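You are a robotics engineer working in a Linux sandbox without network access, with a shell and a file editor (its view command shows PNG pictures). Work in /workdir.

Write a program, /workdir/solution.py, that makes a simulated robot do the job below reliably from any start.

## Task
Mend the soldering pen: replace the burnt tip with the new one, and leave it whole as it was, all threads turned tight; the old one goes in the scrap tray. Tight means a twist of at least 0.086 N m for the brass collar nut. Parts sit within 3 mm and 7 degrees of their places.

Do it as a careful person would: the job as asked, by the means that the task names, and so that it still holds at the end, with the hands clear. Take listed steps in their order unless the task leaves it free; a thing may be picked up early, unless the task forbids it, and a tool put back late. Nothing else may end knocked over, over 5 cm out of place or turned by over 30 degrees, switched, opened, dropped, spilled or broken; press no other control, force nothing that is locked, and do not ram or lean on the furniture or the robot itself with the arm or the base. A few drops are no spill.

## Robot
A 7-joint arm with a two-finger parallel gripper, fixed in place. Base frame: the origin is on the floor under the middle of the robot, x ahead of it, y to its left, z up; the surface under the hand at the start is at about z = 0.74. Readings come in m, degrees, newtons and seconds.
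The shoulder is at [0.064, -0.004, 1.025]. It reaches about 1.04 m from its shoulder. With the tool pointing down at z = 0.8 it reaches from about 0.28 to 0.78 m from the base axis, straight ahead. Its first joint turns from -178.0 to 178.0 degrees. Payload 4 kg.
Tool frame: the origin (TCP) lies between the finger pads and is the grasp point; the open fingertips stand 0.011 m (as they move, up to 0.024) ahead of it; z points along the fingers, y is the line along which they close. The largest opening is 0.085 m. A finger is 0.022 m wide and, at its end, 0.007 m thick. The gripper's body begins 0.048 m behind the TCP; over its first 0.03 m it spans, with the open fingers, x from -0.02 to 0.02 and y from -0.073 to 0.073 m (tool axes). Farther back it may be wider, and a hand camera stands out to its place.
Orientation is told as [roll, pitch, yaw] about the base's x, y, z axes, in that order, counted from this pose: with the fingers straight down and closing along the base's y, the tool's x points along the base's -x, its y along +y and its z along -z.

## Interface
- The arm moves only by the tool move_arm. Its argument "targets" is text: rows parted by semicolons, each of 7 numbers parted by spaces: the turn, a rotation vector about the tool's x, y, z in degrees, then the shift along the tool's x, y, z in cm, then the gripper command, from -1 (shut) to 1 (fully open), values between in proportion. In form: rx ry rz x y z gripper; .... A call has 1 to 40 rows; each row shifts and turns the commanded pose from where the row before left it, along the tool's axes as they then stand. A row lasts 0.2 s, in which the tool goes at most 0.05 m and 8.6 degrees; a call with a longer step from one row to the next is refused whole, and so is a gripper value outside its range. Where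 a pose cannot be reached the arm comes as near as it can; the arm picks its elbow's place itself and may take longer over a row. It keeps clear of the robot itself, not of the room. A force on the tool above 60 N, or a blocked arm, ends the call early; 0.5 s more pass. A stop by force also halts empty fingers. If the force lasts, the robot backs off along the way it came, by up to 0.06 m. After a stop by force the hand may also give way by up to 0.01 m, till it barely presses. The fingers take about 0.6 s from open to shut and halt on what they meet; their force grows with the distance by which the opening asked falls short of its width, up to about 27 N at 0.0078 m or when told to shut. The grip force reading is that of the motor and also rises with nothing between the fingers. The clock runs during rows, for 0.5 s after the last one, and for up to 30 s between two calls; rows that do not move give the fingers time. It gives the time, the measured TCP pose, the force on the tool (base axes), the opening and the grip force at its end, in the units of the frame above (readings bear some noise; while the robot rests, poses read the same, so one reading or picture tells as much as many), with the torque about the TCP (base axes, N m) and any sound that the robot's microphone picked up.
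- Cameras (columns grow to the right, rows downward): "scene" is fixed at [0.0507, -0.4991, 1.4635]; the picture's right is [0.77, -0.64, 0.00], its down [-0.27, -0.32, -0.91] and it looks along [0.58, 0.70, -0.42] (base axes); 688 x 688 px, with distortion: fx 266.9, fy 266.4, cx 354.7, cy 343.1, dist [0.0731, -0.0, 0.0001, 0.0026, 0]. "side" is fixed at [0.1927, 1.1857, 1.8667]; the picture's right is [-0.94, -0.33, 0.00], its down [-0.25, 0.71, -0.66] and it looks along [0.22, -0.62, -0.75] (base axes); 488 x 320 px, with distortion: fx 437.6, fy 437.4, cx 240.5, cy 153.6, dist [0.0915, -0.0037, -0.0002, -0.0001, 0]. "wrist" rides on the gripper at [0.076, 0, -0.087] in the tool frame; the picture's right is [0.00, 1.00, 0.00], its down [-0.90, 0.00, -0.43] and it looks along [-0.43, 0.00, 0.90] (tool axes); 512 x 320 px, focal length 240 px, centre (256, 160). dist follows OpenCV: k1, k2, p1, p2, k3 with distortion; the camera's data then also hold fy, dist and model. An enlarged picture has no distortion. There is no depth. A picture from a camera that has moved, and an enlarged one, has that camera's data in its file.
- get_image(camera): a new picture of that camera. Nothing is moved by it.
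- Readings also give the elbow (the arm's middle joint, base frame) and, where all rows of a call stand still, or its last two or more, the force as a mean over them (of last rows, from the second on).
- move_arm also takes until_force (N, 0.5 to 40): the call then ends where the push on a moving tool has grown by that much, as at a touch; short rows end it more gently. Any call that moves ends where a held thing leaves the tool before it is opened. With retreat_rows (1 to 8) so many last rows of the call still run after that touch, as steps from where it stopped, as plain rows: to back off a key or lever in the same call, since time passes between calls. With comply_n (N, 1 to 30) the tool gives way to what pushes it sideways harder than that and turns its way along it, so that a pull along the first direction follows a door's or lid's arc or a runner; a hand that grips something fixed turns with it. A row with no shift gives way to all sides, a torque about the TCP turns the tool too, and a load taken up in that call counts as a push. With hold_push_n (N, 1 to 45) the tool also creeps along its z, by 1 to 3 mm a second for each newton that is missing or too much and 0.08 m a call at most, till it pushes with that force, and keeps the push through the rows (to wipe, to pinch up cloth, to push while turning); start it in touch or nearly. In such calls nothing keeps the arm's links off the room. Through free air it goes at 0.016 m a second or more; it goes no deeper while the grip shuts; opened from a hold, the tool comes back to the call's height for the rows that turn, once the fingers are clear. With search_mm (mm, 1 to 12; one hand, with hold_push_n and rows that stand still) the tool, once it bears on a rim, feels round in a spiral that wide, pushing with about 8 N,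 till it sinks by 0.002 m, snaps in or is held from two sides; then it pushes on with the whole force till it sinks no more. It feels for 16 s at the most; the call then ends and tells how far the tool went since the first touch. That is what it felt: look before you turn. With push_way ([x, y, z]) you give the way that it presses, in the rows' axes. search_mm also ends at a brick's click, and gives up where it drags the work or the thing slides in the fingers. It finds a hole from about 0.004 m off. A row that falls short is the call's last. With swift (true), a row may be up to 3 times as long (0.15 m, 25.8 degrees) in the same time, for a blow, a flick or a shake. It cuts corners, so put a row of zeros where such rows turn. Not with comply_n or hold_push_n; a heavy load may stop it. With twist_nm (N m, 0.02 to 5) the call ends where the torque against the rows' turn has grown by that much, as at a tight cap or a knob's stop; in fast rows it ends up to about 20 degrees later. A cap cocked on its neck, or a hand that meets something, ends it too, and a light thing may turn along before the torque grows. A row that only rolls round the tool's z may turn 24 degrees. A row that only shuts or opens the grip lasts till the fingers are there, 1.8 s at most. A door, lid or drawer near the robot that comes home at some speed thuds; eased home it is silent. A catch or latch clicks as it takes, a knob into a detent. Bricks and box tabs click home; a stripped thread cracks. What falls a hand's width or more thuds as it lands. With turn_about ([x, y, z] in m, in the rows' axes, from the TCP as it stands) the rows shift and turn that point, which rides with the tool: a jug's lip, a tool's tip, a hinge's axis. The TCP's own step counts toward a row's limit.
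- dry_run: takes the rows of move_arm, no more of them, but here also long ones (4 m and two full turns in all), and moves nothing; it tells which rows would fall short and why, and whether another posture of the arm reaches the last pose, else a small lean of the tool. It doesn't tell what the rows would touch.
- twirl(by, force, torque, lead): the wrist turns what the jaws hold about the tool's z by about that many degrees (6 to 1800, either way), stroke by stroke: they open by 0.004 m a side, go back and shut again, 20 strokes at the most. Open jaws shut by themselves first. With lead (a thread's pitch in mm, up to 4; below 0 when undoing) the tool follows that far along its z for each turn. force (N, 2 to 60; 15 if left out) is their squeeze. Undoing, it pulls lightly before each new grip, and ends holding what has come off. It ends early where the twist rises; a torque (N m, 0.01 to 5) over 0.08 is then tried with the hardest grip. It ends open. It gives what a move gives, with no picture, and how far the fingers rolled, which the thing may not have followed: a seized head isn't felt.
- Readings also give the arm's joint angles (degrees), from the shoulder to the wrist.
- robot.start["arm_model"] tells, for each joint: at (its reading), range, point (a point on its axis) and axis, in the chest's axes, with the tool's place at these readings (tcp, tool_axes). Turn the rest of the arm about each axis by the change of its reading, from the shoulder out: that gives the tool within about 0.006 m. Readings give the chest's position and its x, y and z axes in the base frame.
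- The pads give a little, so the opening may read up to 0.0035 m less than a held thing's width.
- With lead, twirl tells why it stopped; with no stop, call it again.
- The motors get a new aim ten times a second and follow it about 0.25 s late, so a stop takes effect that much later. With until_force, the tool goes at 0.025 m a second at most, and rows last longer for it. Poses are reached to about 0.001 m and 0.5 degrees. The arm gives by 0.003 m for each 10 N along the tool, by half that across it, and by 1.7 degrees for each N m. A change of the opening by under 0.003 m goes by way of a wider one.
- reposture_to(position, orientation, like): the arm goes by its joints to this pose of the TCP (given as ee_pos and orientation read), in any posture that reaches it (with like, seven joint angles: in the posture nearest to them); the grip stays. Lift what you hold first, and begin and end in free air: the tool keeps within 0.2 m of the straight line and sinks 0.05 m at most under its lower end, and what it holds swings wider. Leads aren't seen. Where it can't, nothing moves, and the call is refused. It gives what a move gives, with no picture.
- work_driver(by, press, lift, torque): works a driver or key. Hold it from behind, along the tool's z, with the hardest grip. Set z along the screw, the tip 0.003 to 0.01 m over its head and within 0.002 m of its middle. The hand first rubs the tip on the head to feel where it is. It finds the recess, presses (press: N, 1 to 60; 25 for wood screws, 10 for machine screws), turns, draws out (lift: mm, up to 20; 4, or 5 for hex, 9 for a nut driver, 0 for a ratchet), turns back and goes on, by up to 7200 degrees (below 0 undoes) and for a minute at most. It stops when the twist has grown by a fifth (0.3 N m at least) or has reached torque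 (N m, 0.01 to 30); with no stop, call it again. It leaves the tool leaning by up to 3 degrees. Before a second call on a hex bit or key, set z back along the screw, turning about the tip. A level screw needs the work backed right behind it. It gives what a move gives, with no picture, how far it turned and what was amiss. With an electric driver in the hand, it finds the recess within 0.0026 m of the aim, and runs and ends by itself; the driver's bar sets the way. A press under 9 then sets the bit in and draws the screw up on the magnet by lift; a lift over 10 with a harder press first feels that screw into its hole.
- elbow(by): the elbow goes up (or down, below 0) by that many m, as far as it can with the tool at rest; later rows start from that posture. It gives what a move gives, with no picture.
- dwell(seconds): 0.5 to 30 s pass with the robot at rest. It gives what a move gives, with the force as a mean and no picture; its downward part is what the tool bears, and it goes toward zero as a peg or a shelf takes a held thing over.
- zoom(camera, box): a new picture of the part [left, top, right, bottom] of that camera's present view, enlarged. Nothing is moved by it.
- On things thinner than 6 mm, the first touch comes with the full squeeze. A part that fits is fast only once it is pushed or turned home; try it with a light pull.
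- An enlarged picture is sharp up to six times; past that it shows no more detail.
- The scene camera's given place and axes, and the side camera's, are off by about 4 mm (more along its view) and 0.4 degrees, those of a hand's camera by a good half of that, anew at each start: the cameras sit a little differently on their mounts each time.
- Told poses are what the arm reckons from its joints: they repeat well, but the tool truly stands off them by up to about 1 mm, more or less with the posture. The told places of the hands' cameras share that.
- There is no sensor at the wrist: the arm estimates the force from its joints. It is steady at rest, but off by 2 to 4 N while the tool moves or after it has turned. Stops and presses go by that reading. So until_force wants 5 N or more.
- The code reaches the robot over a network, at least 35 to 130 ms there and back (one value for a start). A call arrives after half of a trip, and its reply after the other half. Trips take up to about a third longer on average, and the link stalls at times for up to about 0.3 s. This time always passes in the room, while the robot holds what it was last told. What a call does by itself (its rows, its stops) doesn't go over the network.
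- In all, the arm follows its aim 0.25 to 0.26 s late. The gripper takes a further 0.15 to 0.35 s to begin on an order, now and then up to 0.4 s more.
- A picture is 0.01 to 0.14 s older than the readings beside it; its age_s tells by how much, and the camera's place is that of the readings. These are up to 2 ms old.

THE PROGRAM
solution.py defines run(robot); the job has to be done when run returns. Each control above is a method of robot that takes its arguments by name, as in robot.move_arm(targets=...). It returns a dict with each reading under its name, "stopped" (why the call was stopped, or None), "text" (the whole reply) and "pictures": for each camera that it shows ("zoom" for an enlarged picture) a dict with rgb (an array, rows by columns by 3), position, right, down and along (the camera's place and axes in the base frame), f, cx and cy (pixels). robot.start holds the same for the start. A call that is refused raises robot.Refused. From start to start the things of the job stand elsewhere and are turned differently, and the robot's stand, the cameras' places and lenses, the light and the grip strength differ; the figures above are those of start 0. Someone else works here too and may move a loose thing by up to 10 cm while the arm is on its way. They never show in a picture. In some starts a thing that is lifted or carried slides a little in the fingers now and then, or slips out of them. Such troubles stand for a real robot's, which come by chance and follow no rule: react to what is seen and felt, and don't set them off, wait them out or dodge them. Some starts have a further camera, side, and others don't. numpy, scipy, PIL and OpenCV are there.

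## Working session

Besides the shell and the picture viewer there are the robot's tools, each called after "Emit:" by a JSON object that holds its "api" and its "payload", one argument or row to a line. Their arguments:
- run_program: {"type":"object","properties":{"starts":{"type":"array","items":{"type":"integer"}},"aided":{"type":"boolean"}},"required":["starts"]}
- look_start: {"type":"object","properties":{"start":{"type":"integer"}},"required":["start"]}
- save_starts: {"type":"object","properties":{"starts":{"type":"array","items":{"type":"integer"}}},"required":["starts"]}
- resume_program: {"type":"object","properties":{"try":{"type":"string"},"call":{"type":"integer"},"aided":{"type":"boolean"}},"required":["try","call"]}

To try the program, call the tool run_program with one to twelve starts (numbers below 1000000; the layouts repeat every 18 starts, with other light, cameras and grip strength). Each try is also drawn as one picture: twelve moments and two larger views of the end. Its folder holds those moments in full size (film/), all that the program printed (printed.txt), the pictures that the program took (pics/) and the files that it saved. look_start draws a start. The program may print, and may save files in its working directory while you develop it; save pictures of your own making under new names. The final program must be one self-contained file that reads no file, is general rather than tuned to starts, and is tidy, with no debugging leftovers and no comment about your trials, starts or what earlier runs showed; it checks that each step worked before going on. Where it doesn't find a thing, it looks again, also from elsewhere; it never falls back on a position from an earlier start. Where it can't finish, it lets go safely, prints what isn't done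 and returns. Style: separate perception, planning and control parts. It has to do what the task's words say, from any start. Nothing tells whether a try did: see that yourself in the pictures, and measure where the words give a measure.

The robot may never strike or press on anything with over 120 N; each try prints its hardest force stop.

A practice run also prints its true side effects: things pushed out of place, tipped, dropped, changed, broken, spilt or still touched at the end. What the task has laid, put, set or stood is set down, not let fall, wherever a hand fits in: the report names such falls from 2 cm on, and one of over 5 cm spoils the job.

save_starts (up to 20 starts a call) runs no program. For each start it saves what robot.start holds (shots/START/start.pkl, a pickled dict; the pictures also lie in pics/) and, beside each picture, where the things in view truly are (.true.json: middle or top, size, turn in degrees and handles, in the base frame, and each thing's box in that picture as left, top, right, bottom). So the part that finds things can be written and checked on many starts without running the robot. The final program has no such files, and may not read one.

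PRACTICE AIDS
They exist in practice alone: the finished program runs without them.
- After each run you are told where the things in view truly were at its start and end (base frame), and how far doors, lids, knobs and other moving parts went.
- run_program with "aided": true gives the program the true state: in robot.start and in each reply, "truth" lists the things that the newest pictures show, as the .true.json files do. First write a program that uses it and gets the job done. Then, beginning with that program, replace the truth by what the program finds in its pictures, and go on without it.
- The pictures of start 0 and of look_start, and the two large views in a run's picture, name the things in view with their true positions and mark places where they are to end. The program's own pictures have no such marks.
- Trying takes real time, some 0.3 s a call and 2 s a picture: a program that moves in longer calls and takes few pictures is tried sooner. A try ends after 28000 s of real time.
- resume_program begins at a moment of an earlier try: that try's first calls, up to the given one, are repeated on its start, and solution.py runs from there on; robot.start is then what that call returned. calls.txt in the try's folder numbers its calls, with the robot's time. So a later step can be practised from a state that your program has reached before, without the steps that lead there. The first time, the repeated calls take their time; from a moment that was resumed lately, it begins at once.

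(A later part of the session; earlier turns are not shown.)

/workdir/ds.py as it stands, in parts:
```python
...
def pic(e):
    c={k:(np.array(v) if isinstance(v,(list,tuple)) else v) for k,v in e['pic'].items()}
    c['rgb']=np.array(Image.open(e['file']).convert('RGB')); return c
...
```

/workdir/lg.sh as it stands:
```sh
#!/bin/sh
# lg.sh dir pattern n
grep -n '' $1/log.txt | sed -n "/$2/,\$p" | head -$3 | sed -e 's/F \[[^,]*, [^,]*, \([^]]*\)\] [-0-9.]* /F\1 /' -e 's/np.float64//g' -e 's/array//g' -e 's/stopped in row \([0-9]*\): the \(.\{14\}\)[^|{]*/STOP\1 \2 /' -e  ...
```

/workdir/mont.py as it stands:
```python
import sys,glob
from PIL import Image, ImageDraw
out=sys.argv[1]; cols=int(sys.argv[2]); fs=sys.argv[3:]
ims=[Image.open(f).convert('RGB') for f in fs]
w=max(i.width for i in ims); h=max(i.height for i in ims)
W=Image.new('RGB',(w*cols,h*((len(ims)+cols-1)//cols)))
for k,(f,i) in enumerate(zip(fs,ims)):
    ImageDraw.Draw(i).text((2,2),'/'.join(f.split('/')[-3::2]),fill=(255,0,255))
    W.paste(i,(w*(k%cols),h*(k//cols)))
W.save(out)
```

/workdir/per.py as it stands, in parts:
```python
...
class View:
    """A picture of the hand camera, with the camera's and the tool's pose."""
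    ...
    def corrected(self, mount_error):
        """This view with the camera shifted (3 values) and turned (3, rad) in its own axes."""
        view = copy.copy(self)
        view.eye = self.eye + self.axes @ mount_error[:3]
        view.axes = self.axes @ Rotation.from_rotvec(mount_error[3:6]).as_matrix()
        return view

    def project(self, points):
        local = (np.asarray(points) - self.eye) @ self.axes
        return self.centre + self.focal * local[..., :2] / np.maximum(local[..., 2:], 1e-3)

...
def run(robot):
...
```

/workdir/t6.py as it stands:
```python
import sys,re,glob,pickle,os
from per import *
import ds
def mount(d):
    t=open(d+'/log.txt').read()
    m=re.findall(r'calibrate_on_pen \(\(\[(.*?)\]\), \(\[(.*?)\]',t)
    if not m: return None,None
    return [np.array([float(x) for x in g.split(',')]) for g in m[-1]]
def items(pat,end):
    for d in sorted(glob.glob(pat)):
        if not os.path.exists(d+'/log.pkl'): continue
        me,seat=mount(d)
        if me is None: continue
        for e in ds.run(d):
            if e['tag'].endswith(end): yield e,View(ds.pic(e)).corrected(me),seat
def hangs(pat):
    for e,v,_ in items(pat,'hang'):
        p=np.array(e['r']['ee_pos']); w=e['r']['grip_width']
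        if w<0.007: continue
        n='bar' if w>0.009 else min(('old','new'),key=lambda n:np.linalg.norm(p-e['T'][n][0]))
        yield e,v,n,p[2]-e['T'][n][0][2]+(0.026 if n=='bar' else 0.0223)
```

View /workdir/runs/040_start1207/film.png

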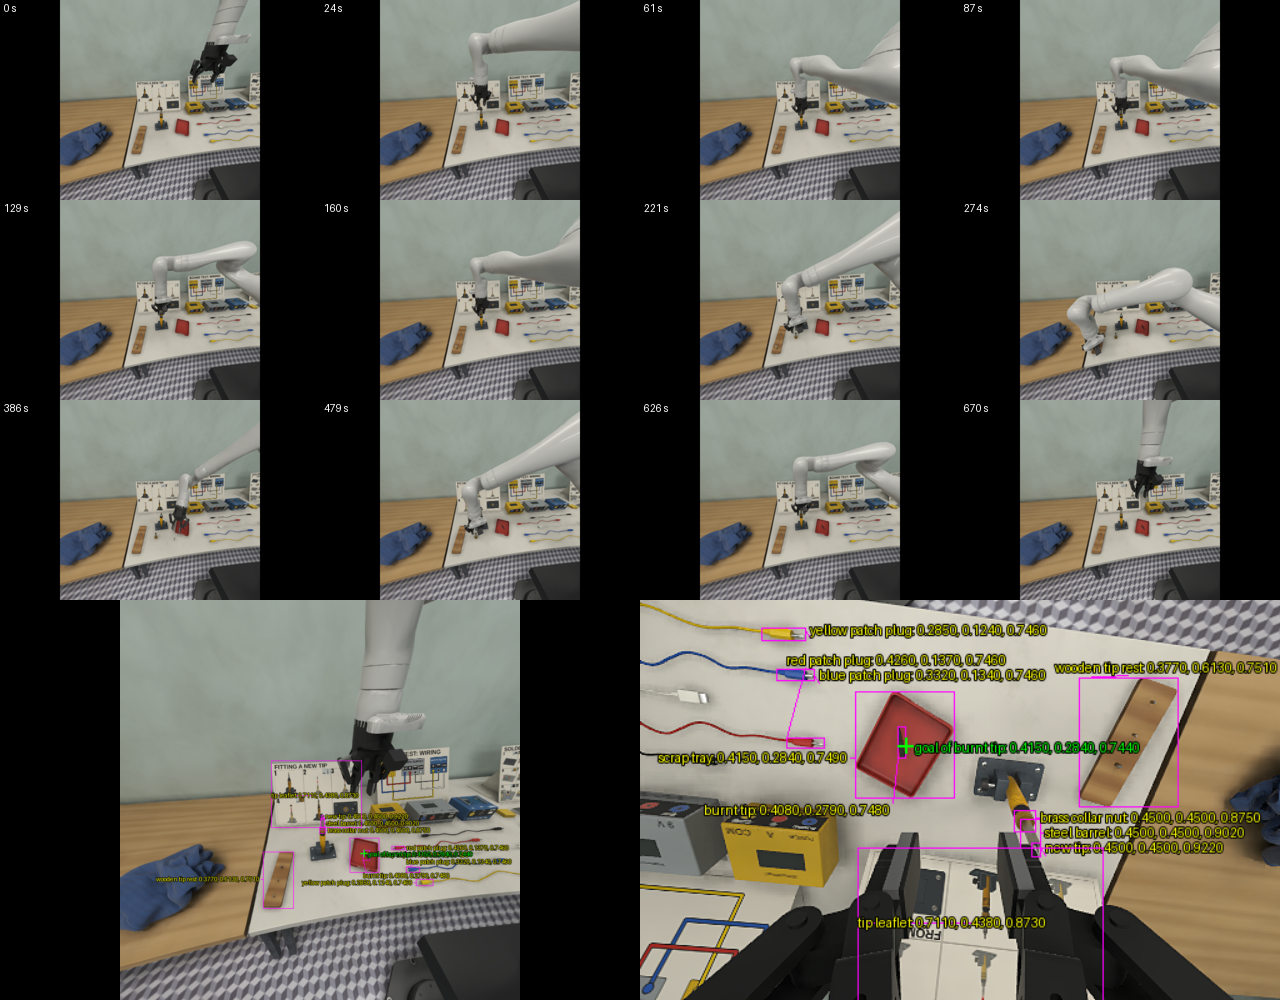

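Emit:
{"api": "run_program", "payload": {
  "starts": [400,401,402,403,404,405,406,407,408,409,410,411],
  "aided": true
}}

```text
start 400: the program ran to its end; ended at 520 s after 333 calls; force stops 0; side effects: none; picture: runs/041_start400/film.png
truly, at the start (base frame, m): new tip middle [0.352, 0.4, 0.772], turned -80.0 degrees; steel barrel middle [0.45, 0.3, 0.902], turned -90.0 degrees; brass collar nut middle [0.45, 0.3, 0.875], turned -90.0 degrees; burnt tip middle [0.45, 0.3, 0.922], turned -90.0 degrees; scrap top [0.369, 0.194, 0.744], turned -107.0 degrees; blue patch plug middle [0.332, -0.016, 0.746], turned 0.0 degrees; red patch plug middle [0.426, -0.013, 0.746], turned 0.0 degrees; yellow patch plug middle [0.285, -0.026, 0.746], turned 0.0 degrees
truly, at the end (base frame, m): new tip middle [0.45, 0.3, 0.922], turned -90.0 degrees; steel barrel middle [0.45, 0.299, 0.902], turned -72.0 degrees; brass collar nut middle [0.45, 0.3, 0.875], turned 2.0 degrees; burnt tip middle [0.357, 0.198, 0.748], turned -101.0 degrees; scrap top [0.369, 0.194, 0.744], turned -107.0 degrees; scrap tray middle [0.369, 0.194, 0.749], turned -107.0 degrees; wooden tip rest middle [0.421, 0.411, 0.751], turned -80.0 degrees; blue patch plug middle [0.332, -0.016, 0.746], turned 0.0 degrees; red patch plug middle [0.426, -0.013, 0.746], turned 0.0 degrees
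end t 520.4 calls 333

start 401: the program ran to its end; ended at 483 s after 325 calls; force stops 0; side effects: none; picture: runs/041_start401/film.png
truly, at the start (base frame, m): new tip middle [0.34, 0.476, 0.772], turned -119.0 degrees; steel barrel middle [0.45, 0.3, 0.902], turned -90.0 degrees; brass collar nut middle [0.45, 0.3, 0.875], turned -90.0 degrees; scrap top [0.396, 0.116, 0.744], turned -57.0 degrees; wooden tip rest middle [0.401, 0.442, 0.751], turned -119.0 degrees
truly, at the end (base frame, m): new tip middle [0.45, 0.3, 0.922], turned -141.0 degrees; steel barrel middle [0.451, 0.3, 0.902], turned -71.0 degrees; brass collar nut middle [0.45, 0.3, 0.875], turned -19.0 degrees; burnt tip middle [0.39, 0.111, 0.748], turned -98.0 degrees; scrap top [0.396, 0.117, 0.744], turned -57.0 degrees; scrap tray middle [0.396, 0.117, 0.749], turned -57.0 degrees; wooden tip rest middle [0.401, 0.443, 0.751], turned -119.0 degrees; blue patch plug middle [0.332, -0.016, 0.746], turned 0.0 degrees; red patch plug middle [0.426, -0.013, 0.746], turned 0.0 degrees
end t 482.6 calls 325

start 402: the program ran to its end; ended at 515 s after 339 calls; force stops 0; side effects: none; picture: runs/041_start402/film.png
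truly, at the start (base frame, m): new tip middle [0.465, 0.458, 0.772], turned -71.0 degrees; steel barrel middle [0.6, 0.4, 0.902], turned -90.0 degrees; brass collar nut middle [0.6, 0.4, 0.875], turned -90.0 degrees; scrap top [0.582, 0.227, 0.744], turned -71.0 degrees
truly, at the end (base frame, m): new tip middle [0.6, 0.4, 0.922], turned -82.0 degrees; steel barrel middle [0.6, 0.401, 0.902], turned -52.0 degrees; brass collar nut middle [0.6, 0.4, 0.875], turned 76.0 degrees; burnt tip middle [0.577, 0.233, 0.748], turned -117.0 degrees; scrap top [0.583, 0.229, 0.744], turned -71.0 degrees; scrap tray middle [0.583, 0.229, 0.749], turned -71.0 degrees; wooden tip rest middle [0.531, 0.48, 0.751], turned -71.0 degrees; blue patch plug middle [0.482, 0.084, 0.746], turned 0.0 degrees; yellow patch plug middle [0.435, 0.074, 0.746], turned 0.0 degrees; red patch plug middle [0.576, 0.087, 0.746], turned 0.0 degrees
end t 514.8 calls 339

start 403: the program ran to its end; ended at 569 s after 378 calls; force stops 0; side effects: none; picture: runs/041_start403/film.png
truly, at the start (base frame, m): new tip middle [0.452, 0.327, 0.772], turned -87.0 degrees; steel barrel middle [0.55, 0.25, 0.902], turned -90.0 degrees; brass collar nut middle [0.55, 0.25, 0.875], turned -90.0 degrees; scrap top [0.535, 0.078, 0.744], turned -97.0 degrees; wooden tip rest middle [0.522, 0.331, 0.751], turned -87.0 degrees
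truly, at the end (base frame, m): new tip middle [0.55, 0.249, 0.922], turned -90.0 degrees; steel barrel middle [0.55, 0.249, 0.902], turned -81.0 degrees; brass collar nut middle [0.55, 0.25, 0.875], turned 72.0 degrees; burnt tip middle [0.524, 0.083, 0.748], turned -106.0 degrees; scrap top [0.537, 0.085, 0.744], turned -97.0 degrees; scrap tray middle [0.537, 0.085, 0.749], turned -97.0 degrees; wooden tip rest middle [0.522, 0.331, 0.751], turned -87.0 degrees; tip leaflet middle [0.766, 0.213, 0.873], turned -86.0 degrees; blue patch plug middle [0.432, -0.066, 0.746], turned 0.0 degrees
Setback while trying to take off the barrel: the barrel slid down in the fingers.
end t 568.5 calls 378

start 404: the program ran to its end; ended at 520 s after 333 calls; force stops 0; side effects: none; picture: runs/041_start404/film.png
truly, at the start (base frame, m): new tip middle [0.38, 0.578, 0.772], turned -111.0 degrees; steel barrel middle [0.5, 0.4, 0.902], turned -90.0 degrees; brass collar nut middle [0.5, 0.4, 0.875], turned -90.0 degrees; burnt tip middle [0.5, 0.4, 0.922], turned -90.0 degrees; scrap top [0.494, 0.228, 0.744], turned -75.0 degrees
truly, at the end (base frame, m): new tip middle [0.5, 0.4, 0.922], turned -130.0 degrees; steel barrel middle [0.5, 0.4, 0.902], turned -67.0 degrees; brass collar nut middle [0.5, 0.4, 0.875], turned 110.0 degrees; burnt tip middle [0.484, 0.225, 0.748], turned -98.0 degrees; scrap top [0.494, 0.227, 0.744], turned -75.0 degrees; scrap tray middle [0.494, 0.227, 0.749], turned -75.0 degrees; blue patch plug middle [0.382, 0.084, 0.746], turned 0.0 degrees; wooden tip rest middle [0.445, 0.552, 0.751], turned -111.0 degrees; red patch plug middle [0.476, 0.087, 0.746], turned 0.0 degrees; yellow patch plug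 middle [0.335, 0.074, 0.746], turned 0.0 degrees
end t 520.3 calls 333

start 405: the program ran to its end; ended at 496 s after 328 calls; force stops 0; side effects: none; picture: runs/041_start405/film.png
truly, at the start (base frame, m): new tip middle [0.312, 0.514, 0.772], turned -77.0 degrees; steel barrel middle [0.4, 0.4, 0.902], turned -90.0 degrees; brass collar nut middle [0.4, 0.4, 0.875], turned -90.0 degrees; scrap top [0.287, 0.291, 0.744], turned -77.0 degrees
truly, at the end (base frame, m): new tip middle [0.4, 0.4, 0.922], turned -93.0 degrees; steel barrel middle [0.401, 0.4, 0.902], turned -61.0 degrees; brass collar nut middle [0.4, 0.4, 0.875], turned 38.0 degrees; burnt tip middle [0.277, 0.287, 0.748], turned -79.0 degrees; scrap top [0.287, 0.29, 0.744], turned -77.0 degrees; scrap tray middle [0.287, 0.29, 0.749], turned -77.0 degrees; wooden tip rest middle [0.381, 0.53, 0.751], turned -77.0 degrees; blue patch plug middle [0.282, 0.084, 0.746], turned 0.0 degrees; red patch plug middle [0.376, 0.087, 0.746], turned 0.0 degrees; yellow patch plug middle [0.235, 0.074, 0.746], turned 0.0 degrees; tip leaflet middle [0.667, 0.38, 0.873], turned -83.0 degrees
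end t 495.5 calls 328

start 406: the program ran to its end; ended at 468 s after 318 calls; force stops 0; side effects: none; picture: runs/041_start406/film.png
truly, at the start (base frame, m): new tip middle [0.375, 0.536, 0.772], turned -79.0 degrees; steel barrel middle [0.45, 0.4, 0.902], turned -90.0 degrees; brass collar nut middle [0.45, 0.4, 0.875], turned -90.0 degrees; burnt tip middle [0.45, 0.4, 0.922], turned -90.0 degrees; scrap top [0.348, 0.272, 0.744], turned -90.0 degrees; blue patch plug middle [0.332, 0.084, 0.746], turned 0.0 degrees; yellow patch plug middle [0.285, 0.074, 0.746], turned 0.0 degrees; red patch plug middle [0.426, 0.087, 0.746], turned 0.0 degrees; scrap tray middle [0.348, 0.272, 0.749], turned -90.0 degrees
truly, at the end (base frame, m): new tip middle [0.45, 0.4, 0.922], turned -92.0 degrees; steel barrel middle [0.45, 0.4, 0.902], turned -65.0 degrees; brass collar nut middle [0.45, 0.4, 0.875], turned -64.0 degrees; burnt tip middle [0.338, 0.271, 0.748], turned -90.0 degrees; scrap top [0.348, 0.271, 0.744], turned -90.0 degrees; scrap tray middle [0.348, 0.271, 0.749], turned -90.0 degrees; blue patch plug middle [0.332, 0.084, 0.746], turned 0.0 degrees; tip leaflet middle [0.693, 0.359, 0.873], turned -92.0 degrees; red patch plug middle [0.426, 0.087, 0.746], turned 0.0 degrees; wooden tip rest middle [0.443, 0.55, 0.751], turned -79.0 degrees; yellow patch plug middle [0.285, 0.074, 0.746], turned 0.0 degrees
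end t 468.1 calls 318

start 407: the program ran to its end; ended at 516 s after 335 calls; force stops 0; side effects: none; picture: runs/041_start407/film.png
truly, at the start (base frame, m): new tip middle [0.441, 0.479, 0.772], turned -100.0 degrees; steel barrel middle [0.6, 0.35, 0.902], turned -90.0 degrees; brass collar nut middle [0.6, 0.35, 0.875], turned -90.0 degrees; burnt tip middle [0.6, 0.35, 0.922], turned -90.0 degrees; scrap top [0.584, 0.224, 0.744], turned -127.0 degrees; yellow patch plug middle [0.435, 0.024, 0.746], turned 0.0 degrees; blue patch plug middle [0.482, 0.034, 0.746], turned 0.0 degrees
truly, at the end (base frame, m): new tip middle [0.6, 0.35, 0.922], turned -118.0 degrees; steel barrel middle [0.601, 0.35, 0.902], turned -77.0 degrees; brass collar nut middle [0.6, 0.35, 0.875], turned 93.0 degrees; burnt tip middle [0.581, 0.232, 0.748], turned -121.0 degrees; scrap top [0.584, 0.224, 0.744], turned -127.0 degrees; scrap tray middle [0.584, 0.224, 0.749], turned -127.0 degrees; wooden tip rest middle [0.51, 0.466, 0.751], turned -100.0 degrees; blue patch plug middle [0.482, 0.034, 0.746], turned 0.0 degrees; yellow patch plug middle [0.435, 0.024, 0.746], turned 0.0 degrees; tip leaflet middle [0.825, 0.348, 0.873], turned -89.0 degrees; red patch plug middle [0.576, 0.037, 0.746], turned 0.0 degrees
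end t 516.2 calls 335

start 408: the program ran to its end; ended at 499 s after 335 calls; force stops 0; side effects: none; picture: runs/041_start408/film.png
truly, at the start (base frame, m): new tip middle [0.396, 0.461, 0.772], turned -87.0 degrees; steel barrel middle [0.45, 0.3, 0.902], turned -90.0 degrees; brass collar nut middle [0.45, 0.3, 0.875], turned -90.0 degrees; burnt tip middle [0.45, 0.3, 0.922], turned -90.0 degrees; scrap top [0.439, 0.167, 0.744], turned -68.0 degrees; scrap tray middle [0.439, 0.167, 0.749], turned -68.0 degrees; tip leaflet middle [0.709, 0.261, 0.873], turned -97.0 degrees
truly, at the end (base frame, m): new tip middle [0.45, 0.3, 0.922], turned -109.0 degrees; steel barrel middle [0.45, 0.3, 0.902], turned -72.0 degrees; brass collar nut middle [0.45, 0.3, 0.875], turned 64.0 degrees; burnt tip middle [0.431, 0.173, 0.748], turned -109.0 degrees; scrap top [0.439, 0.166, 0.744], turned -68.0 degrees; scrap tray middle [0.439, 0.166, 0.749], turned -68.0 degrees; wooden tip rest middle [0.465, 0.464, 0.751], turned -87.0 degrees; blue patch plug middle [0.332, -0.016, 0.746], turned 0.0 degrees; tip leaflet middle [0.709, 0.261, 0.873], turned -97.0 degrees; red patch plug middle [0.426, -0.013, 0.746], turned 0.0 degrees
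end t 498.7 calls 335

start 409: the program ran to its end; ended at 502 s after 332 calls; force stops 0; side effects: none; picture: runs/041_start409/film.png
truly, at the start (base frame, m): new tip middle [0.326, 0.449, 0.772], turned -97.0 degrees; steel barrel middle [0.45, 0.3, 0.902], turned -90.0 degrees; brass collar nut middle [0.45, 0.3, 0.875], turned -90.0 degrees; burnt tip middle [0.45, 0.3, 0.922], turned -90.0 degrees; scrap top [0.352, 0.212, 0.744], turned -78.0 degrees
truly, at the end (base frame, m): new tip middle [0.45, 0.3, 0.922], turned -118.0 degrees; steel barrel middle [0.45, 0.3, 0.902], turned -73.0 degrees; brass collar nut middle [0.45, 0.3, 0.875], turned 88.0 degrees; burnt tip middle [0.341, 0.216, 0.748], turned -100.0 degrees; scrap top [0.352, 0.213, 0.744], turned -78.0 degrees; scrap tray middle [0.352, 0.213, 0.749], turned -78.0 degrees; wooden tip rest middle [0.395, 0.44, 0.751], turned -97.0 degrees; blue patch plug middle [0.332, -0.016, 0.746], turned 0.0 degrees; red patch plug middle [0.426, -0.013, 0.746], turned 0.0 degrees
end t 501.6 calls 332

start 410: the program ran to its end; ended at 513 s after 320 calls; force stops 0; side effects: none; picture: runs/041_start410/film.png
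truly, at the start (base frame, m): new tip middle [0.429, 0.544, 0.772], turned -103.0 degrees; steel barrel middle [0.55, 0.4, 0.902], turned -90.0 degrees; brass collar nut middle [0.55, 0.4, 0.875], turned -90.0 degrees; scrap top [0.466, 0.292, 0.744], turned -124.0 degrees
truly, at the end (base frame, m): new tip middle [0.55, 0.4, 0.922], turned -118.0 degrees; steel barrel middle [0.55, 0.401, 0.902], turned -69.0 degrees; brass collar nut middle [0.55, 0.4, 0.875], turned -68.0 degrees; burnt tip middle [0.46, 0.297, 0.748], turned -103.0 degrees; scrap top [0.466, 0.291, 0.744], turned -124.0 degrees; scrap tray middle [0.466, 0.291, 0.749], turned -124.0 degrees; wooden tip rest middle [0.497, 0.528, 0.751], turned -103.0 degrees; blue patch plug middle [0.432, 0.084, 0.746], turned 0.0 degrees; tip leaflet middle [0.773, 0.37, 0.873], turned -96.0 degrees; red patch plug middle [0.526, 0.087, 0.746], turned 0.0 degrees; yellow patch plug middle [0.385, 0.074, 0.746], turned 0.0 degrees
end t 513.2 calls 320

start 411: the program ran to its end; ended at 508 s after 339 calls; force stops 0; side effects: none; picture: runs/041_start411/film.png
truly, at the start (base frame, m): new tip middle [0.347, 0.499, 0.772], turned -81.0 degrees; steel barrel middle [0.45, 0.4, 0.902], turned -90.0 degrees; brass collar nut middle [0.45, 0.4, 0.875], turned -90.0 degrees; burnt tip middle [0.45, 0.4, 0.922], turned -90.0 degrees; scrap top [0.458, 0.283, 0.744], turned -70.0 degrees; red patch plug middle [0.426, 0.087, 0.746], turned 0.0 degrees; blue patch plug middle [0.332, 0.084, 0.746], turned 0.0 degrees
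truly, at the end (base frame, m): new tip middle [0.45, 0.4, 0.922], turned -95.0 degrees; steel barrel middle [0.45, 0.4, 0.902], turned -65.0 degrees; brass collar nut middle [0.45, 0.4, 0.875], turned 40.0 degrees; burnt tip middle [0.448, 0.279, 0.748], turned -98.0 degrees; scrap top [0.458, 0.282, 0.744], turned -70.0 degrees; scrap tray middle [0.458, 0.282, 0.749], turned -70.0 degrees; wooden tip rest middle [0.416, 0.51, 0.751], turned -81.0 degrees; blue patch plug middle [0.332, 0.084, 0.746], turned 0.0 degrees; red patch plug middle [0.426, 0.087, 0.746], turned 0.0 degrees; tip leaflet middle [0.694, 0.397, 0.873], turned -86.0 degrees; yellow patch plug middle [0.285, 0.074, 0.746], turned 0.0 degrees
end t 507.7 calls 339
```

```bash
cd /workdir; grep -H 'held thing lef' runs/0*/log.txt | grep -v -e '^runs/02[6-9]' -e '^runs/03[01]' | sed -e 's/F \[.*held thing/ /' | cut -c1-260; echo; grep -H 'held thing lef\|thud' runs/031*/log.txt | sed -e 's/F \[.*heard/ /' | cut -c1-260; cat x_inj.py | head -60
```

```text
runs/012_start7/log.txt:91 move 162.4 [0.5509, 0.25, 0.9781] [0.4, -0.4, -13.7]   left the tool; the commande   | bar ([0.55, 0.25, 0.902], -92.0, 0) | nut ([0.55, 0.25, 0.881], 79.0, 0) | old ([0.55, 0.25, 0.923], -99.0, 0)
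runs/014_start0/log.txt:24 move 31.7 [0.5006, 0.4483, 0.8986] [0.1, -0.4, -71.0]   left the tool; the commande   | nut ([0.5, 0.45, 0.875], -69.0, 0)
runs/014_start7/log.txt:39 move 54.3 [0.5499, 0.2507, 0.9008] [-0.4, 0.3, -63.6]   left the tool; the commande   | nut ([0.55, 0.25, 0.875], -96.0, 0)
runs/016_start0/log.txt:101 move 175.8 [0.5002, 0.4511, 0.9655] [0.1, -0.2, 4.0]   left the tool; the command   | bar ([0.5, 0.45, 0.902], -107.0, 0) | nut ([0.5, 0.45, 0.881], -28.0, 0) | old ([0.5, 0.449, 0.922], -91.0, 0)
runs/016_start17/log.txt:101 move 168.4 [0.451, 0.3006, 0.9622] [0.5, -0.3, -4.2]   left the tool; the command   | bar ([0.451, 0.3, 0.902], -99.0, 0) | nut ([0.45, 0.3, 0.881], 141.0, 0)
runs/016_start7/log.txt:101 move 167.8 [0.5516, 0.2507, 0.9678] [0.2, -0.2, -13.8]   left the tool; the command   | bar ([0.55, 0.25, 0.902], -80.0, 0) | nut ([0.55, 0.25, 0.881], 104.0, 0) | old ([0.55, 0.25, 0.922], -89.0, 0)
runs/020_start43/log.txt:112 move 169.9 [0.5506, 0.2495, 0.9659] [0.3, 0.2, -78.7]   left the tool; the command   | bar ([0.55, 0.25, 0.902], -56.0, 0) | nut ([0.55, 0.25, 0.881], 39.0, 0) | old ([0.55, 0.25, 0.922], -101.0, 1)
runs/024_start3/log.txt:125 move 202.7 [0.5007, 0.2504, 0.9642] [0.7, 0.1, -48.5]   left the tool; the commande   | bar ([0.5, 0.25, 0.902], -26.0, 0) | old ([0.5, 0.25, 0.923], -89.0, 0)
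runs/024_start8/log.txt:176 move 268.6 [0.4441, 0.4836, 1.0199] [-0.1, -0.1, 7.5]   left the tool; the command {'heard': 'thud, thud, thud, thud'}  | new ([-0.147, 0.395, 0.019], -120.0, 99)
runs/025_start205/log.txt:113 move 186.2 [0.5506, 0.2504, 0.9636] [0.1, 0.1, -103.7]   left the tool; the commande   | bar ([0.55, 0.25, 0.902], -125.0, 0) | nut ([0.55, 0.25, 0.881], 57.0, 0) | old ([0.55, 0.249, 0.922], -91.0, 1)
runs/025_start206/log.txt:178 move 276.6 [0.38, 0.578, 0.9592] [0.1, -0.3, 18.4]   left the tool; the command {'heard': 'thud'}  | new ([0.357, 0.57, 0.754], -72.0, 90)
runs/040_start1207/log.txt:182 move 282.7 [0.308, 0.6256, 0.9928] [-0.1, 0.2, 25.8]   left the tool; the command {'heard': 'thud'}  | new ([0.326, 0.636, 0.754], 153.0, 90)

runs/031_start0/log.txt:126 move 211.3 [0.4999, 0.3933, 1.0106] [-0.3, -0.1, -0.1]  ': 'thud'}  | bar ([0.518, 0.3, 0.748], 169.0, 96) | nut ([0.522, 0.325, 0.751], -5.0, 93)
runs/031_start1/log.txt:208 move 319.9 [0.377, 0.5373, 1.0095] [0.2, -0.1, 16.7]  ': 'thud'}  | new ([0.377, 0.537, 0.762], -62.0, 0)
runs/031_start1/log.txt:249 move 378.4 [0.3963, 0.5144, 0.8873] [0.0, 0.1, 12.1]  ': 'thud'}  | new ([0.418, 0.521, 0.744], -68.0, 90)
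runs/031_start11/log.txt:152 move 239.5 [0.5916, 0.2874, 1.0103] [0.1, -0.2, -11.9]  ': 'thud'}  | old ([0.592, 0.288, 0.773], -35.0, 0)
runs/031_start2/log.txt:152 move 236.0 [0.5313, 0.3171, 1.011] [0.2, -0.1, -6.9]  ': 'thud'}  | old ([0.538, 0.329, 0.777], -52.0, 32)
runs/031_start2/log.txt:259 move 412.2 [0.5055, 0.5197, 0.9386] [0.2, -0.4, 7.9] F [-0.6, -0.8, 3.4] 0.01 w 0.0 31.1 [12, -10, 141]  stopped in row 10: the held thing left the tool; the command   | new ([0.504, 0.52, 0.772], -112.0, 0)
runs/031_start3/log.txt:181 move 286.4 [0.4996, 0.2499, 0.9806] [0.4, 0.1, -11.4]  ': 'thud'}  | old ([0.545, 0.212, 0.791], 158.0, 148)
runs/031_start4/log.txt:182 move 274.3 [0.402, 0.3496, 1.009] [0.3, 0.1, 3.1]  ': 'thud'}  | new ([0.401, 0.35, 0.765], -99.0, 4)
runs/031_start5/log.txt:152 move 235.7 [0.4215, 0.2094, 1.01] [0.0, 0.1, -11.5]  ': 'thud'}  | old ([0.422, 0.209, 0.767], -82.0, 1)
runs/031_start6/log.txt:126 move 209.5 [0.5591, 0.3701, 1.0093] [0.0, 0.1, -4.5]  ': 'thud'}  | bar ([0.516, 0.358, 0.747], -79.0, 95) | nut ([0.539, 0.368, 0.751], 104.0, 92)
runs/031_start7/log.txt:152 move 239.4 [0.5487, 0.0701, 0.8941] [-0.2, -0.2, -29.8]  ': 'thud'}  | old ([0.548, 0.07, 0.767], -94.0, 0)

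def _inject(robot):
    import os
    mode=_MODES.get(round(robot.start['ee_pos'][0],4))
    return mode
_bring=Job.bring; _cot=Job.come_over_tray; _fit=Job.fit; _scrap=Job.scrap_old_tip; _wf=Job.work_free; _lower=Job.lower
_S={'mode':None,'done':False}
def _drop(job):
    _S['done']=True; o=job.arm.opening
    job.arm.set_opening(0.016); job.arm.settle(); job.arm.settle()
    job.arm.move(job.arm.aim+0.0*UP)
    job.arm.set_opening(o); print('INJECTED',_S['mode'],job.arm.position, job.arm.width)
def bring(s,place):
    m=_S['mode']
    if not _S['done']:
        if m=='bar_mid' and s.load.part is SLEEVE or m=='new_mid' and s.load.part is NEW_TIP:
            s.travel(at_height(0.5*(s.arm.aim+place.foot),1.01)); _drop(s)
        if m=='bar_back' and s.load.part is SLEEVE and apart(place.foot,s.seat)<0.005 or m=='new_up' and s.load.part is NEW_TIP:
            _drop(s)
    _bring(s,place)
    if not _S['done']:
        if m=='bar_park' and s.load.part is SLEEVE or m=='new_pen' and s.load.part is NEW_TIP or m=='bar_pen' and s.load.part is SLEEVE and apart(place.foot,s.seat)<0.005: _drop(s)
def cot(s):
    m=_S['mode']
    if not _S['done']:
        if m=='old_mid':
            s.travel(at_height(0.5*(s.arm.aim+s.tray.centre),1.01)); _drop(s)
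        if m=='old_up': _drop(s)
        if m=='tray':
            _S['done']=True; s.tray=s.tray._replace(centre=s.tray.centre+[0.07,-0.07,0])
    r=_cot(s)
    if m=='old_tray' and not _S['done']: _drop(s)
    return r
def fit(s,part):
    m=_S['mode']
    if not _S['done']:
        if m=='moved' and part is NEW_TIP:
            s.rest=s.rest._replace(centre=s.rest.centre+[-0.07,0.07,0]); s.last_at[part.name]=s.rest.centre
        if m=='moved' and part is SLEEVE:
            _S['done']=True; s.last_at[part.name]=s.last_at[part.name]+[-0.07,-0.07,0]
    _fit(s,part)
Job.bring=bring; Job.come_over_tray=cot; Job.fit=fit
_run0=_run
_ALL='bar_mid new_mid bar_back new_up bar_park new_pen bar_pen old_mid old_up tray old_tray moved'.split()
def _run(robot):
    import os,re
    _S['mode']=_MODE[round(robot.start['ee_pos'][0],4)]
    print('mode',_S['mode'])
    _run0(robot)
```

```bash
cd /workdir && ./lg.sh runs/041_start403 '## lay' 14 260; ./lg.sh runs/041_start403 '## cinch_nut' 3 100 >/dev/null; grep -B7 '= twist' runs/041_start403/log.txt | cut -c1-220;  grep -h '= twist' runs/04[01]*/log.txt | awk '{printf "%.3f ",$3}'; grep -h -o "'heard': '[^']*'" runs/04[01]*/log.txt | sort | uniq -c
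```

```text
280:## lay Place(foot=([0.5482, 0.0707, 0.7448]), depth=0.018, yaw=(-29.69393116906829)) 
281:## hang 
282:179 dwel 289.5 [0.5482, 0.0701, 0.8954] [0.0, -0.1, -29.8] F-0.3 w 0.0075 25.7 [-20, 14, 131] 
283:180 zoom [162, 150, 353, 269] 
284: > measure_hang ((0.027377431528944746), (0.6871979763251835))
285:181 move 291.4 [0.5407, 0.0755, 0.7913] [-0.3, -20.1, -29.5] F1.0 w 0.0075 26.0 [5, 39, 97] | old ([0.541, 0.074, 0.787], -105.0, 21)
286:182 move 293.6 [0.5409, 0.075, 0.7708] [-0.3, -20.2, -29.5] F4.2 w 0.0075 25.8 [8, 40, 94] 6 | old ([0.541, 0.074, 0.766], -105.0, 21)
287:183 move 294.8 [0.5411, 0.0755, 0.7706] [-0.2, -20.2, -29.4] F6.0 w 0.02 0.1 [8, 40, 94] | old ([0.526, 0.083, 0.748], -103.0, 90) | tray ([0.538, 0.084, 0.749], -97.0, 0)
288:184 move 296.7 [0.5479, 0.071, 0.9109] [0.0, 0.0, -29.6] F-0.3 w 0.02 0.0 [-22, 14, 130] | old ([0.524, 0.083, 0.748], -106.0, 90) | tray ([0.537, 0.085, 0.749], -97.0, 0)
289:185 get_image 
290: > find_board Board(centre=([0.5385, 0.0846, 0.7588]), angle=173, score=(0.9451475660757404))
291: > burnt_tip_in_tray True
292:## fit new tip 
293:## locate new tip 
364 move 550.3 [0.551, 0.2497, 0.9018] [0.0, 0.2, -48.4] F [0.9, 0.8, 2.4] 0.18 w 0.0215 25.3 [-78, 60, 65]    
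365 move 551.1 [0.5508, 0.2498, 0.9018] [0.0, 0.2, -55.6] F [-0.2, 0.4, 3.3] 0.17 w 0.0215 25.1 [-76, 59, 59]    
366 move 552.0 [0.551, 0.2493, 0.9018] [0.0, 0.1, -62.9] F [0.3, 0.5, 3.0] 0.0 w 0.0213 24.4 [-76, 59, 52]    
367 move 552.8 [0.5507, 0.2499, 0.9018] [0.0, 0.1, -69.9] F [0.3, 0.3, 2.7] 0.07 w 0.0208 24.0 [-74, 57, 45]    
368 move 553.6 [0.5507, 0.2497, 0.9017] [0.0, 0.1, -76.4] F [0.9, -0.4, 1.7] 0.3 w 0.0208 24.3 [-73, 56, 39]     | nut ([0.55, 0.25, 0.875], 72.0, 0)
369 move 554.5 [0.5506, 0.2503, 0.9018] [0.0, 0.1, -83.5] F [-0.3, -1.4, 4.2] 0.18 w 0.0213 24.7 [-72, 55, 33]    
370 move 555.4 [0.5507, 0.2509, 0.9017] [0.1, 0.3, -90.4] F [0.4, 2.3, 2.5] 0.05 w 0.0215 24.9 [-71, 55, 26]    
   = twist 0.23600000000000002
0.240 0.209 0.234 0.216 0.264 0.232 0.315 0.197 0.203 0.209 0.237 0.192 0.207 0.187 0.206 0.236 0.203 0.188 0.200 0.260 0.208 0.234 0.197 0.242       1 'heard': 'thud'
```

```bash
cd /workdir && cp -r src src_v5 && cat > t24.py <<'E'
from t6 import *
fs=[]
for pat in ('runs/02[6-9]*','runs/03[01]*'):
  for d in sorted(glob.glob(pat)):
    if not os.path.exists(d+'/log.pkl'): continue
    try: L=ds.run(d)
    except Exception: continue
    me,seat=mount(d)
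    for e in L:
        b=e['T'].get('bar')
        if b and b[2]>30 and 'zoom' in e['file']:
            v=View(ds.pic(e)).corrected(me); px=v.project(np.array(b[0]))
            if 40<px[0]<470 and 30<px[1]<290: print(d,e['n'],e['tag'],b,e['T']['nut']); fs.append(e['file'])
open('/tmp/fs','w').write(' '.join(fs[::max(1,len(fs)//6)][:6]))
E
python3 t24.py | awk 'NR%3==1' | cut -c1-200; python3 mont.py /tmp/a.png 3 $(cat /tmp/fs); cat x_up.py; cat mkinj.py
```

```text
runs/026_start43 172  ([0.511, 0.399, 0.748], 106.0, 96) ([0.533, 0.4, 0.751], 102.0, 93)
runs/026_start43 184  ([0.511, 0.399, 0.748], 106.0, 96) ([0.533, 0.4, 0.751], 102.0, 93)
runs/031_start0 151 take_off_barrel/locate/sightings/examine ([0.517, 0.3, 0.747], 170.0, 95) ([0.521, 0.325, 0.751], -5.0, 92)
runs/031_start0 183 take_off_barrel/locate/sightings/search/sight ([0.517, 0.3, 0.747], 170.0, 95) ([0.521, 0.325, 0.751], -5.0, 92)
runs/031_start0 206 take_off_barrel/locate/sightings/examine ([0.517, 0.3, 0.747], 170.0, 95) ([0.521, 0.325, 0.751], -5.0, 92)
runs/031_start0 234 take_off_barrel/locate/sightings/search/sight ([0.517, 0.3, 0.747], 170.0, 95) ([0.521, 0.325, 0.751], -5.0, 92)
runs/031_start0 255 take_off_barrel/locate/sightings/examine ([0.517, 0.3, 0.747], 170.0, 95) ([0.521, 0.325, 0.751], -5.0, 92)
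runs/031_start0 289 take_off_barrel/locate/sightings/search/sight ([0.517, 0.3, 0.747], 170.0, 95) ([0.521, 0.325, 0.751], -5.0, 92)
runs/031_start0 310 take_off_barrel/locate/sightings/examine ([0.517, 0.3, 0.747], 170.0, 95) ([0.521, 0.325, 0.751], -5.0, 92)
runs/031_start0 344 take_off_barrel/locate/sightings/search/sight ([0.517, 0.3, 0.747], 170.0, 95) ([0.521, 0.325, 0.751], -5.0, 92)
runs/031_start6 148 take_off_barrel/locate/sightings/examine ([0.516, 0.358, 0.747], -79.0, 95) ([0.539, 0.368, 0.751], 104.0, 92)
runs/031_start6 158 take_off_barrel/locate/sightings/search/sight ([0.516, 0.358, 0.747], -79.0, 95) ([0.539, 0.368, 0.751], 104.0, 92)
runs/031_start6 174 take_off_barrel/locate/sightings/search/sight ([0.516, 0.358, 0.747], -79.0, 95) ([0.539, 0.368, 0.751], 104.0, 92)
runs/031_start6 194 take_off_barrel/locate/sightings/examine ([0.516, 0.358, 0.747], -79.0, 95) ([0.539, 0.368, 0.751], 104.0, 92)
runs/031_start6 204 take_off_barrel/locate/sightings/search/sight ([0.516, 0.358, 0.747], -79.0, 95) ([0.539, 0.368, 0.751], 104.0, 92)
runs/031_start6 220 take_off_barrel/locate/sightings/search/sight ([0.516, 0.358, 0.747], -79.0, 95) ([0.539, 0.368, 0.751], 104.0, 92)
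runs/031_start6 240 take_off_barrel/locate/sightings/examine ([0.516, 0.358, 0.747], -79.0, 95) ([0.539, 0.368, 0.751], 104.0, 92)
runs/031_start6 253 take_off_barrel/locate/sightings/search/sight ([0.516, 0.358, 0.747], -79.0, 95) ([0.539, 0.368, 0.751], 104.0, 92)
runs/031_start6 269 take_off_barrel/locate/sightings/search/sight ([0.516, 0.358, 0.747], -79.0, 95) ([0.539, 0.368, 0.751], 104.0, 92)
runs/031_start6 289 take_off_barrel/locate/sightings/examine ([0.516, 0.358, 0.747], -79.0, 95) ([0.539, 0.368, 0.751], 104.0, 92)
runs/031_start6 299 take_off_barrel/locate/sightings/search/sight ([0.516, 0.358, 0.747], -79.0, 95) ([0.539, 0.368, 0.751], 104.0, 92)
runs/031_start6 315 take_off_barrel/locate/sightings/search/sight ([0.516, 0.358, 0.747], -79.0, 95) ([0.539, 0.368, 0.751], 104.0, 92)

def _run(robot):
    job=Job(robot); arm=job.arm
    rng=np.random.default_rng(int(abs(robot.start['ee_pos'][0])*1e4)+_SEED)
    job.measure_pen()
    part=NEW_TIP; place=job.locate(part)
    job.over_pen(0.1); job.last_at['barrel']=job.bare_spot().foot
    for cyc in range(2):
        grid=ground_grid(at_height(job.seat,job.bench),0.2,0.003); room=free_room(job.overviews[0],grid)
        ok=(room>0.02)&(apart(grid,job.seat)>0.1)&(job.reach.ceiling(grid)>1.0)&(apart(grid,job.reach.shoulder)>0.36)&(apart(grid,job.last_at['barrel'])>0.05)
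        spots=grid[ok]; u=rng.random()
        foot=spots[rng.integers(len(spots))] if u<0.6 else job.ground(job.tray.centre) if u<0.7 else job.rest.centre-0.035*level(job.rest.angle)*np.sign(level(job.rest.angle)@job.rest.centre)
        job.take(part,place)
        pl=Place(foot,0.03,clear_yaw(foot,[job.seat])); job.bring(pl); hang=job.hang()
        for k in range(50):
            d=rng.uniform(0,360)
            if level(d)@unit(job.seat-foot)<0.1 and level(d)@unit(foot*[1,1,0])<0.5: break
        axes=Rotation.from_rotvec(20*level(d+90),degrees=True).as_matrix()@tool_axes(pl.yaw)
        td=foot-hang*axes[:,2]
        arm.move(td+0.025*UP,axes); arm.move(td+0.004*UP,step=0.003,touch=TOUCH)
        job.release(0.018); arm.move(arm.aim-0.06*axes[:,2],step=0.02); arm.move(foot+0.15*UP,tool_axes(pl.yaw))
        job.last_at[part.name]=foot+0.06*level(rng.uniform(0,360))
        t0=robot.last['t']; print('call',robot.n,robot.T['new'],end=' -> ')
        got=[]
        if not job.attempt('locate',lambda:got.append(job.locate(part))): print('FAIL',robot.T['new']); break
        place=got[0]
        print(robot.T['new'],place.foot,round(robot.last['t']-t0),'s')
_SEED=1
ATTEMPTS=2
import pickle,sys
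m={}
for a in sys.argv[1:]:
    s,mode=a.split(':'); m[pickle.load(open(f'shots/{s}/start.pkl','rb'))['ee_pos'][0]]=mode
open('x_inj2.py','w').write(open('x_inj.py').read()+f'_MODE={m}\n')
```

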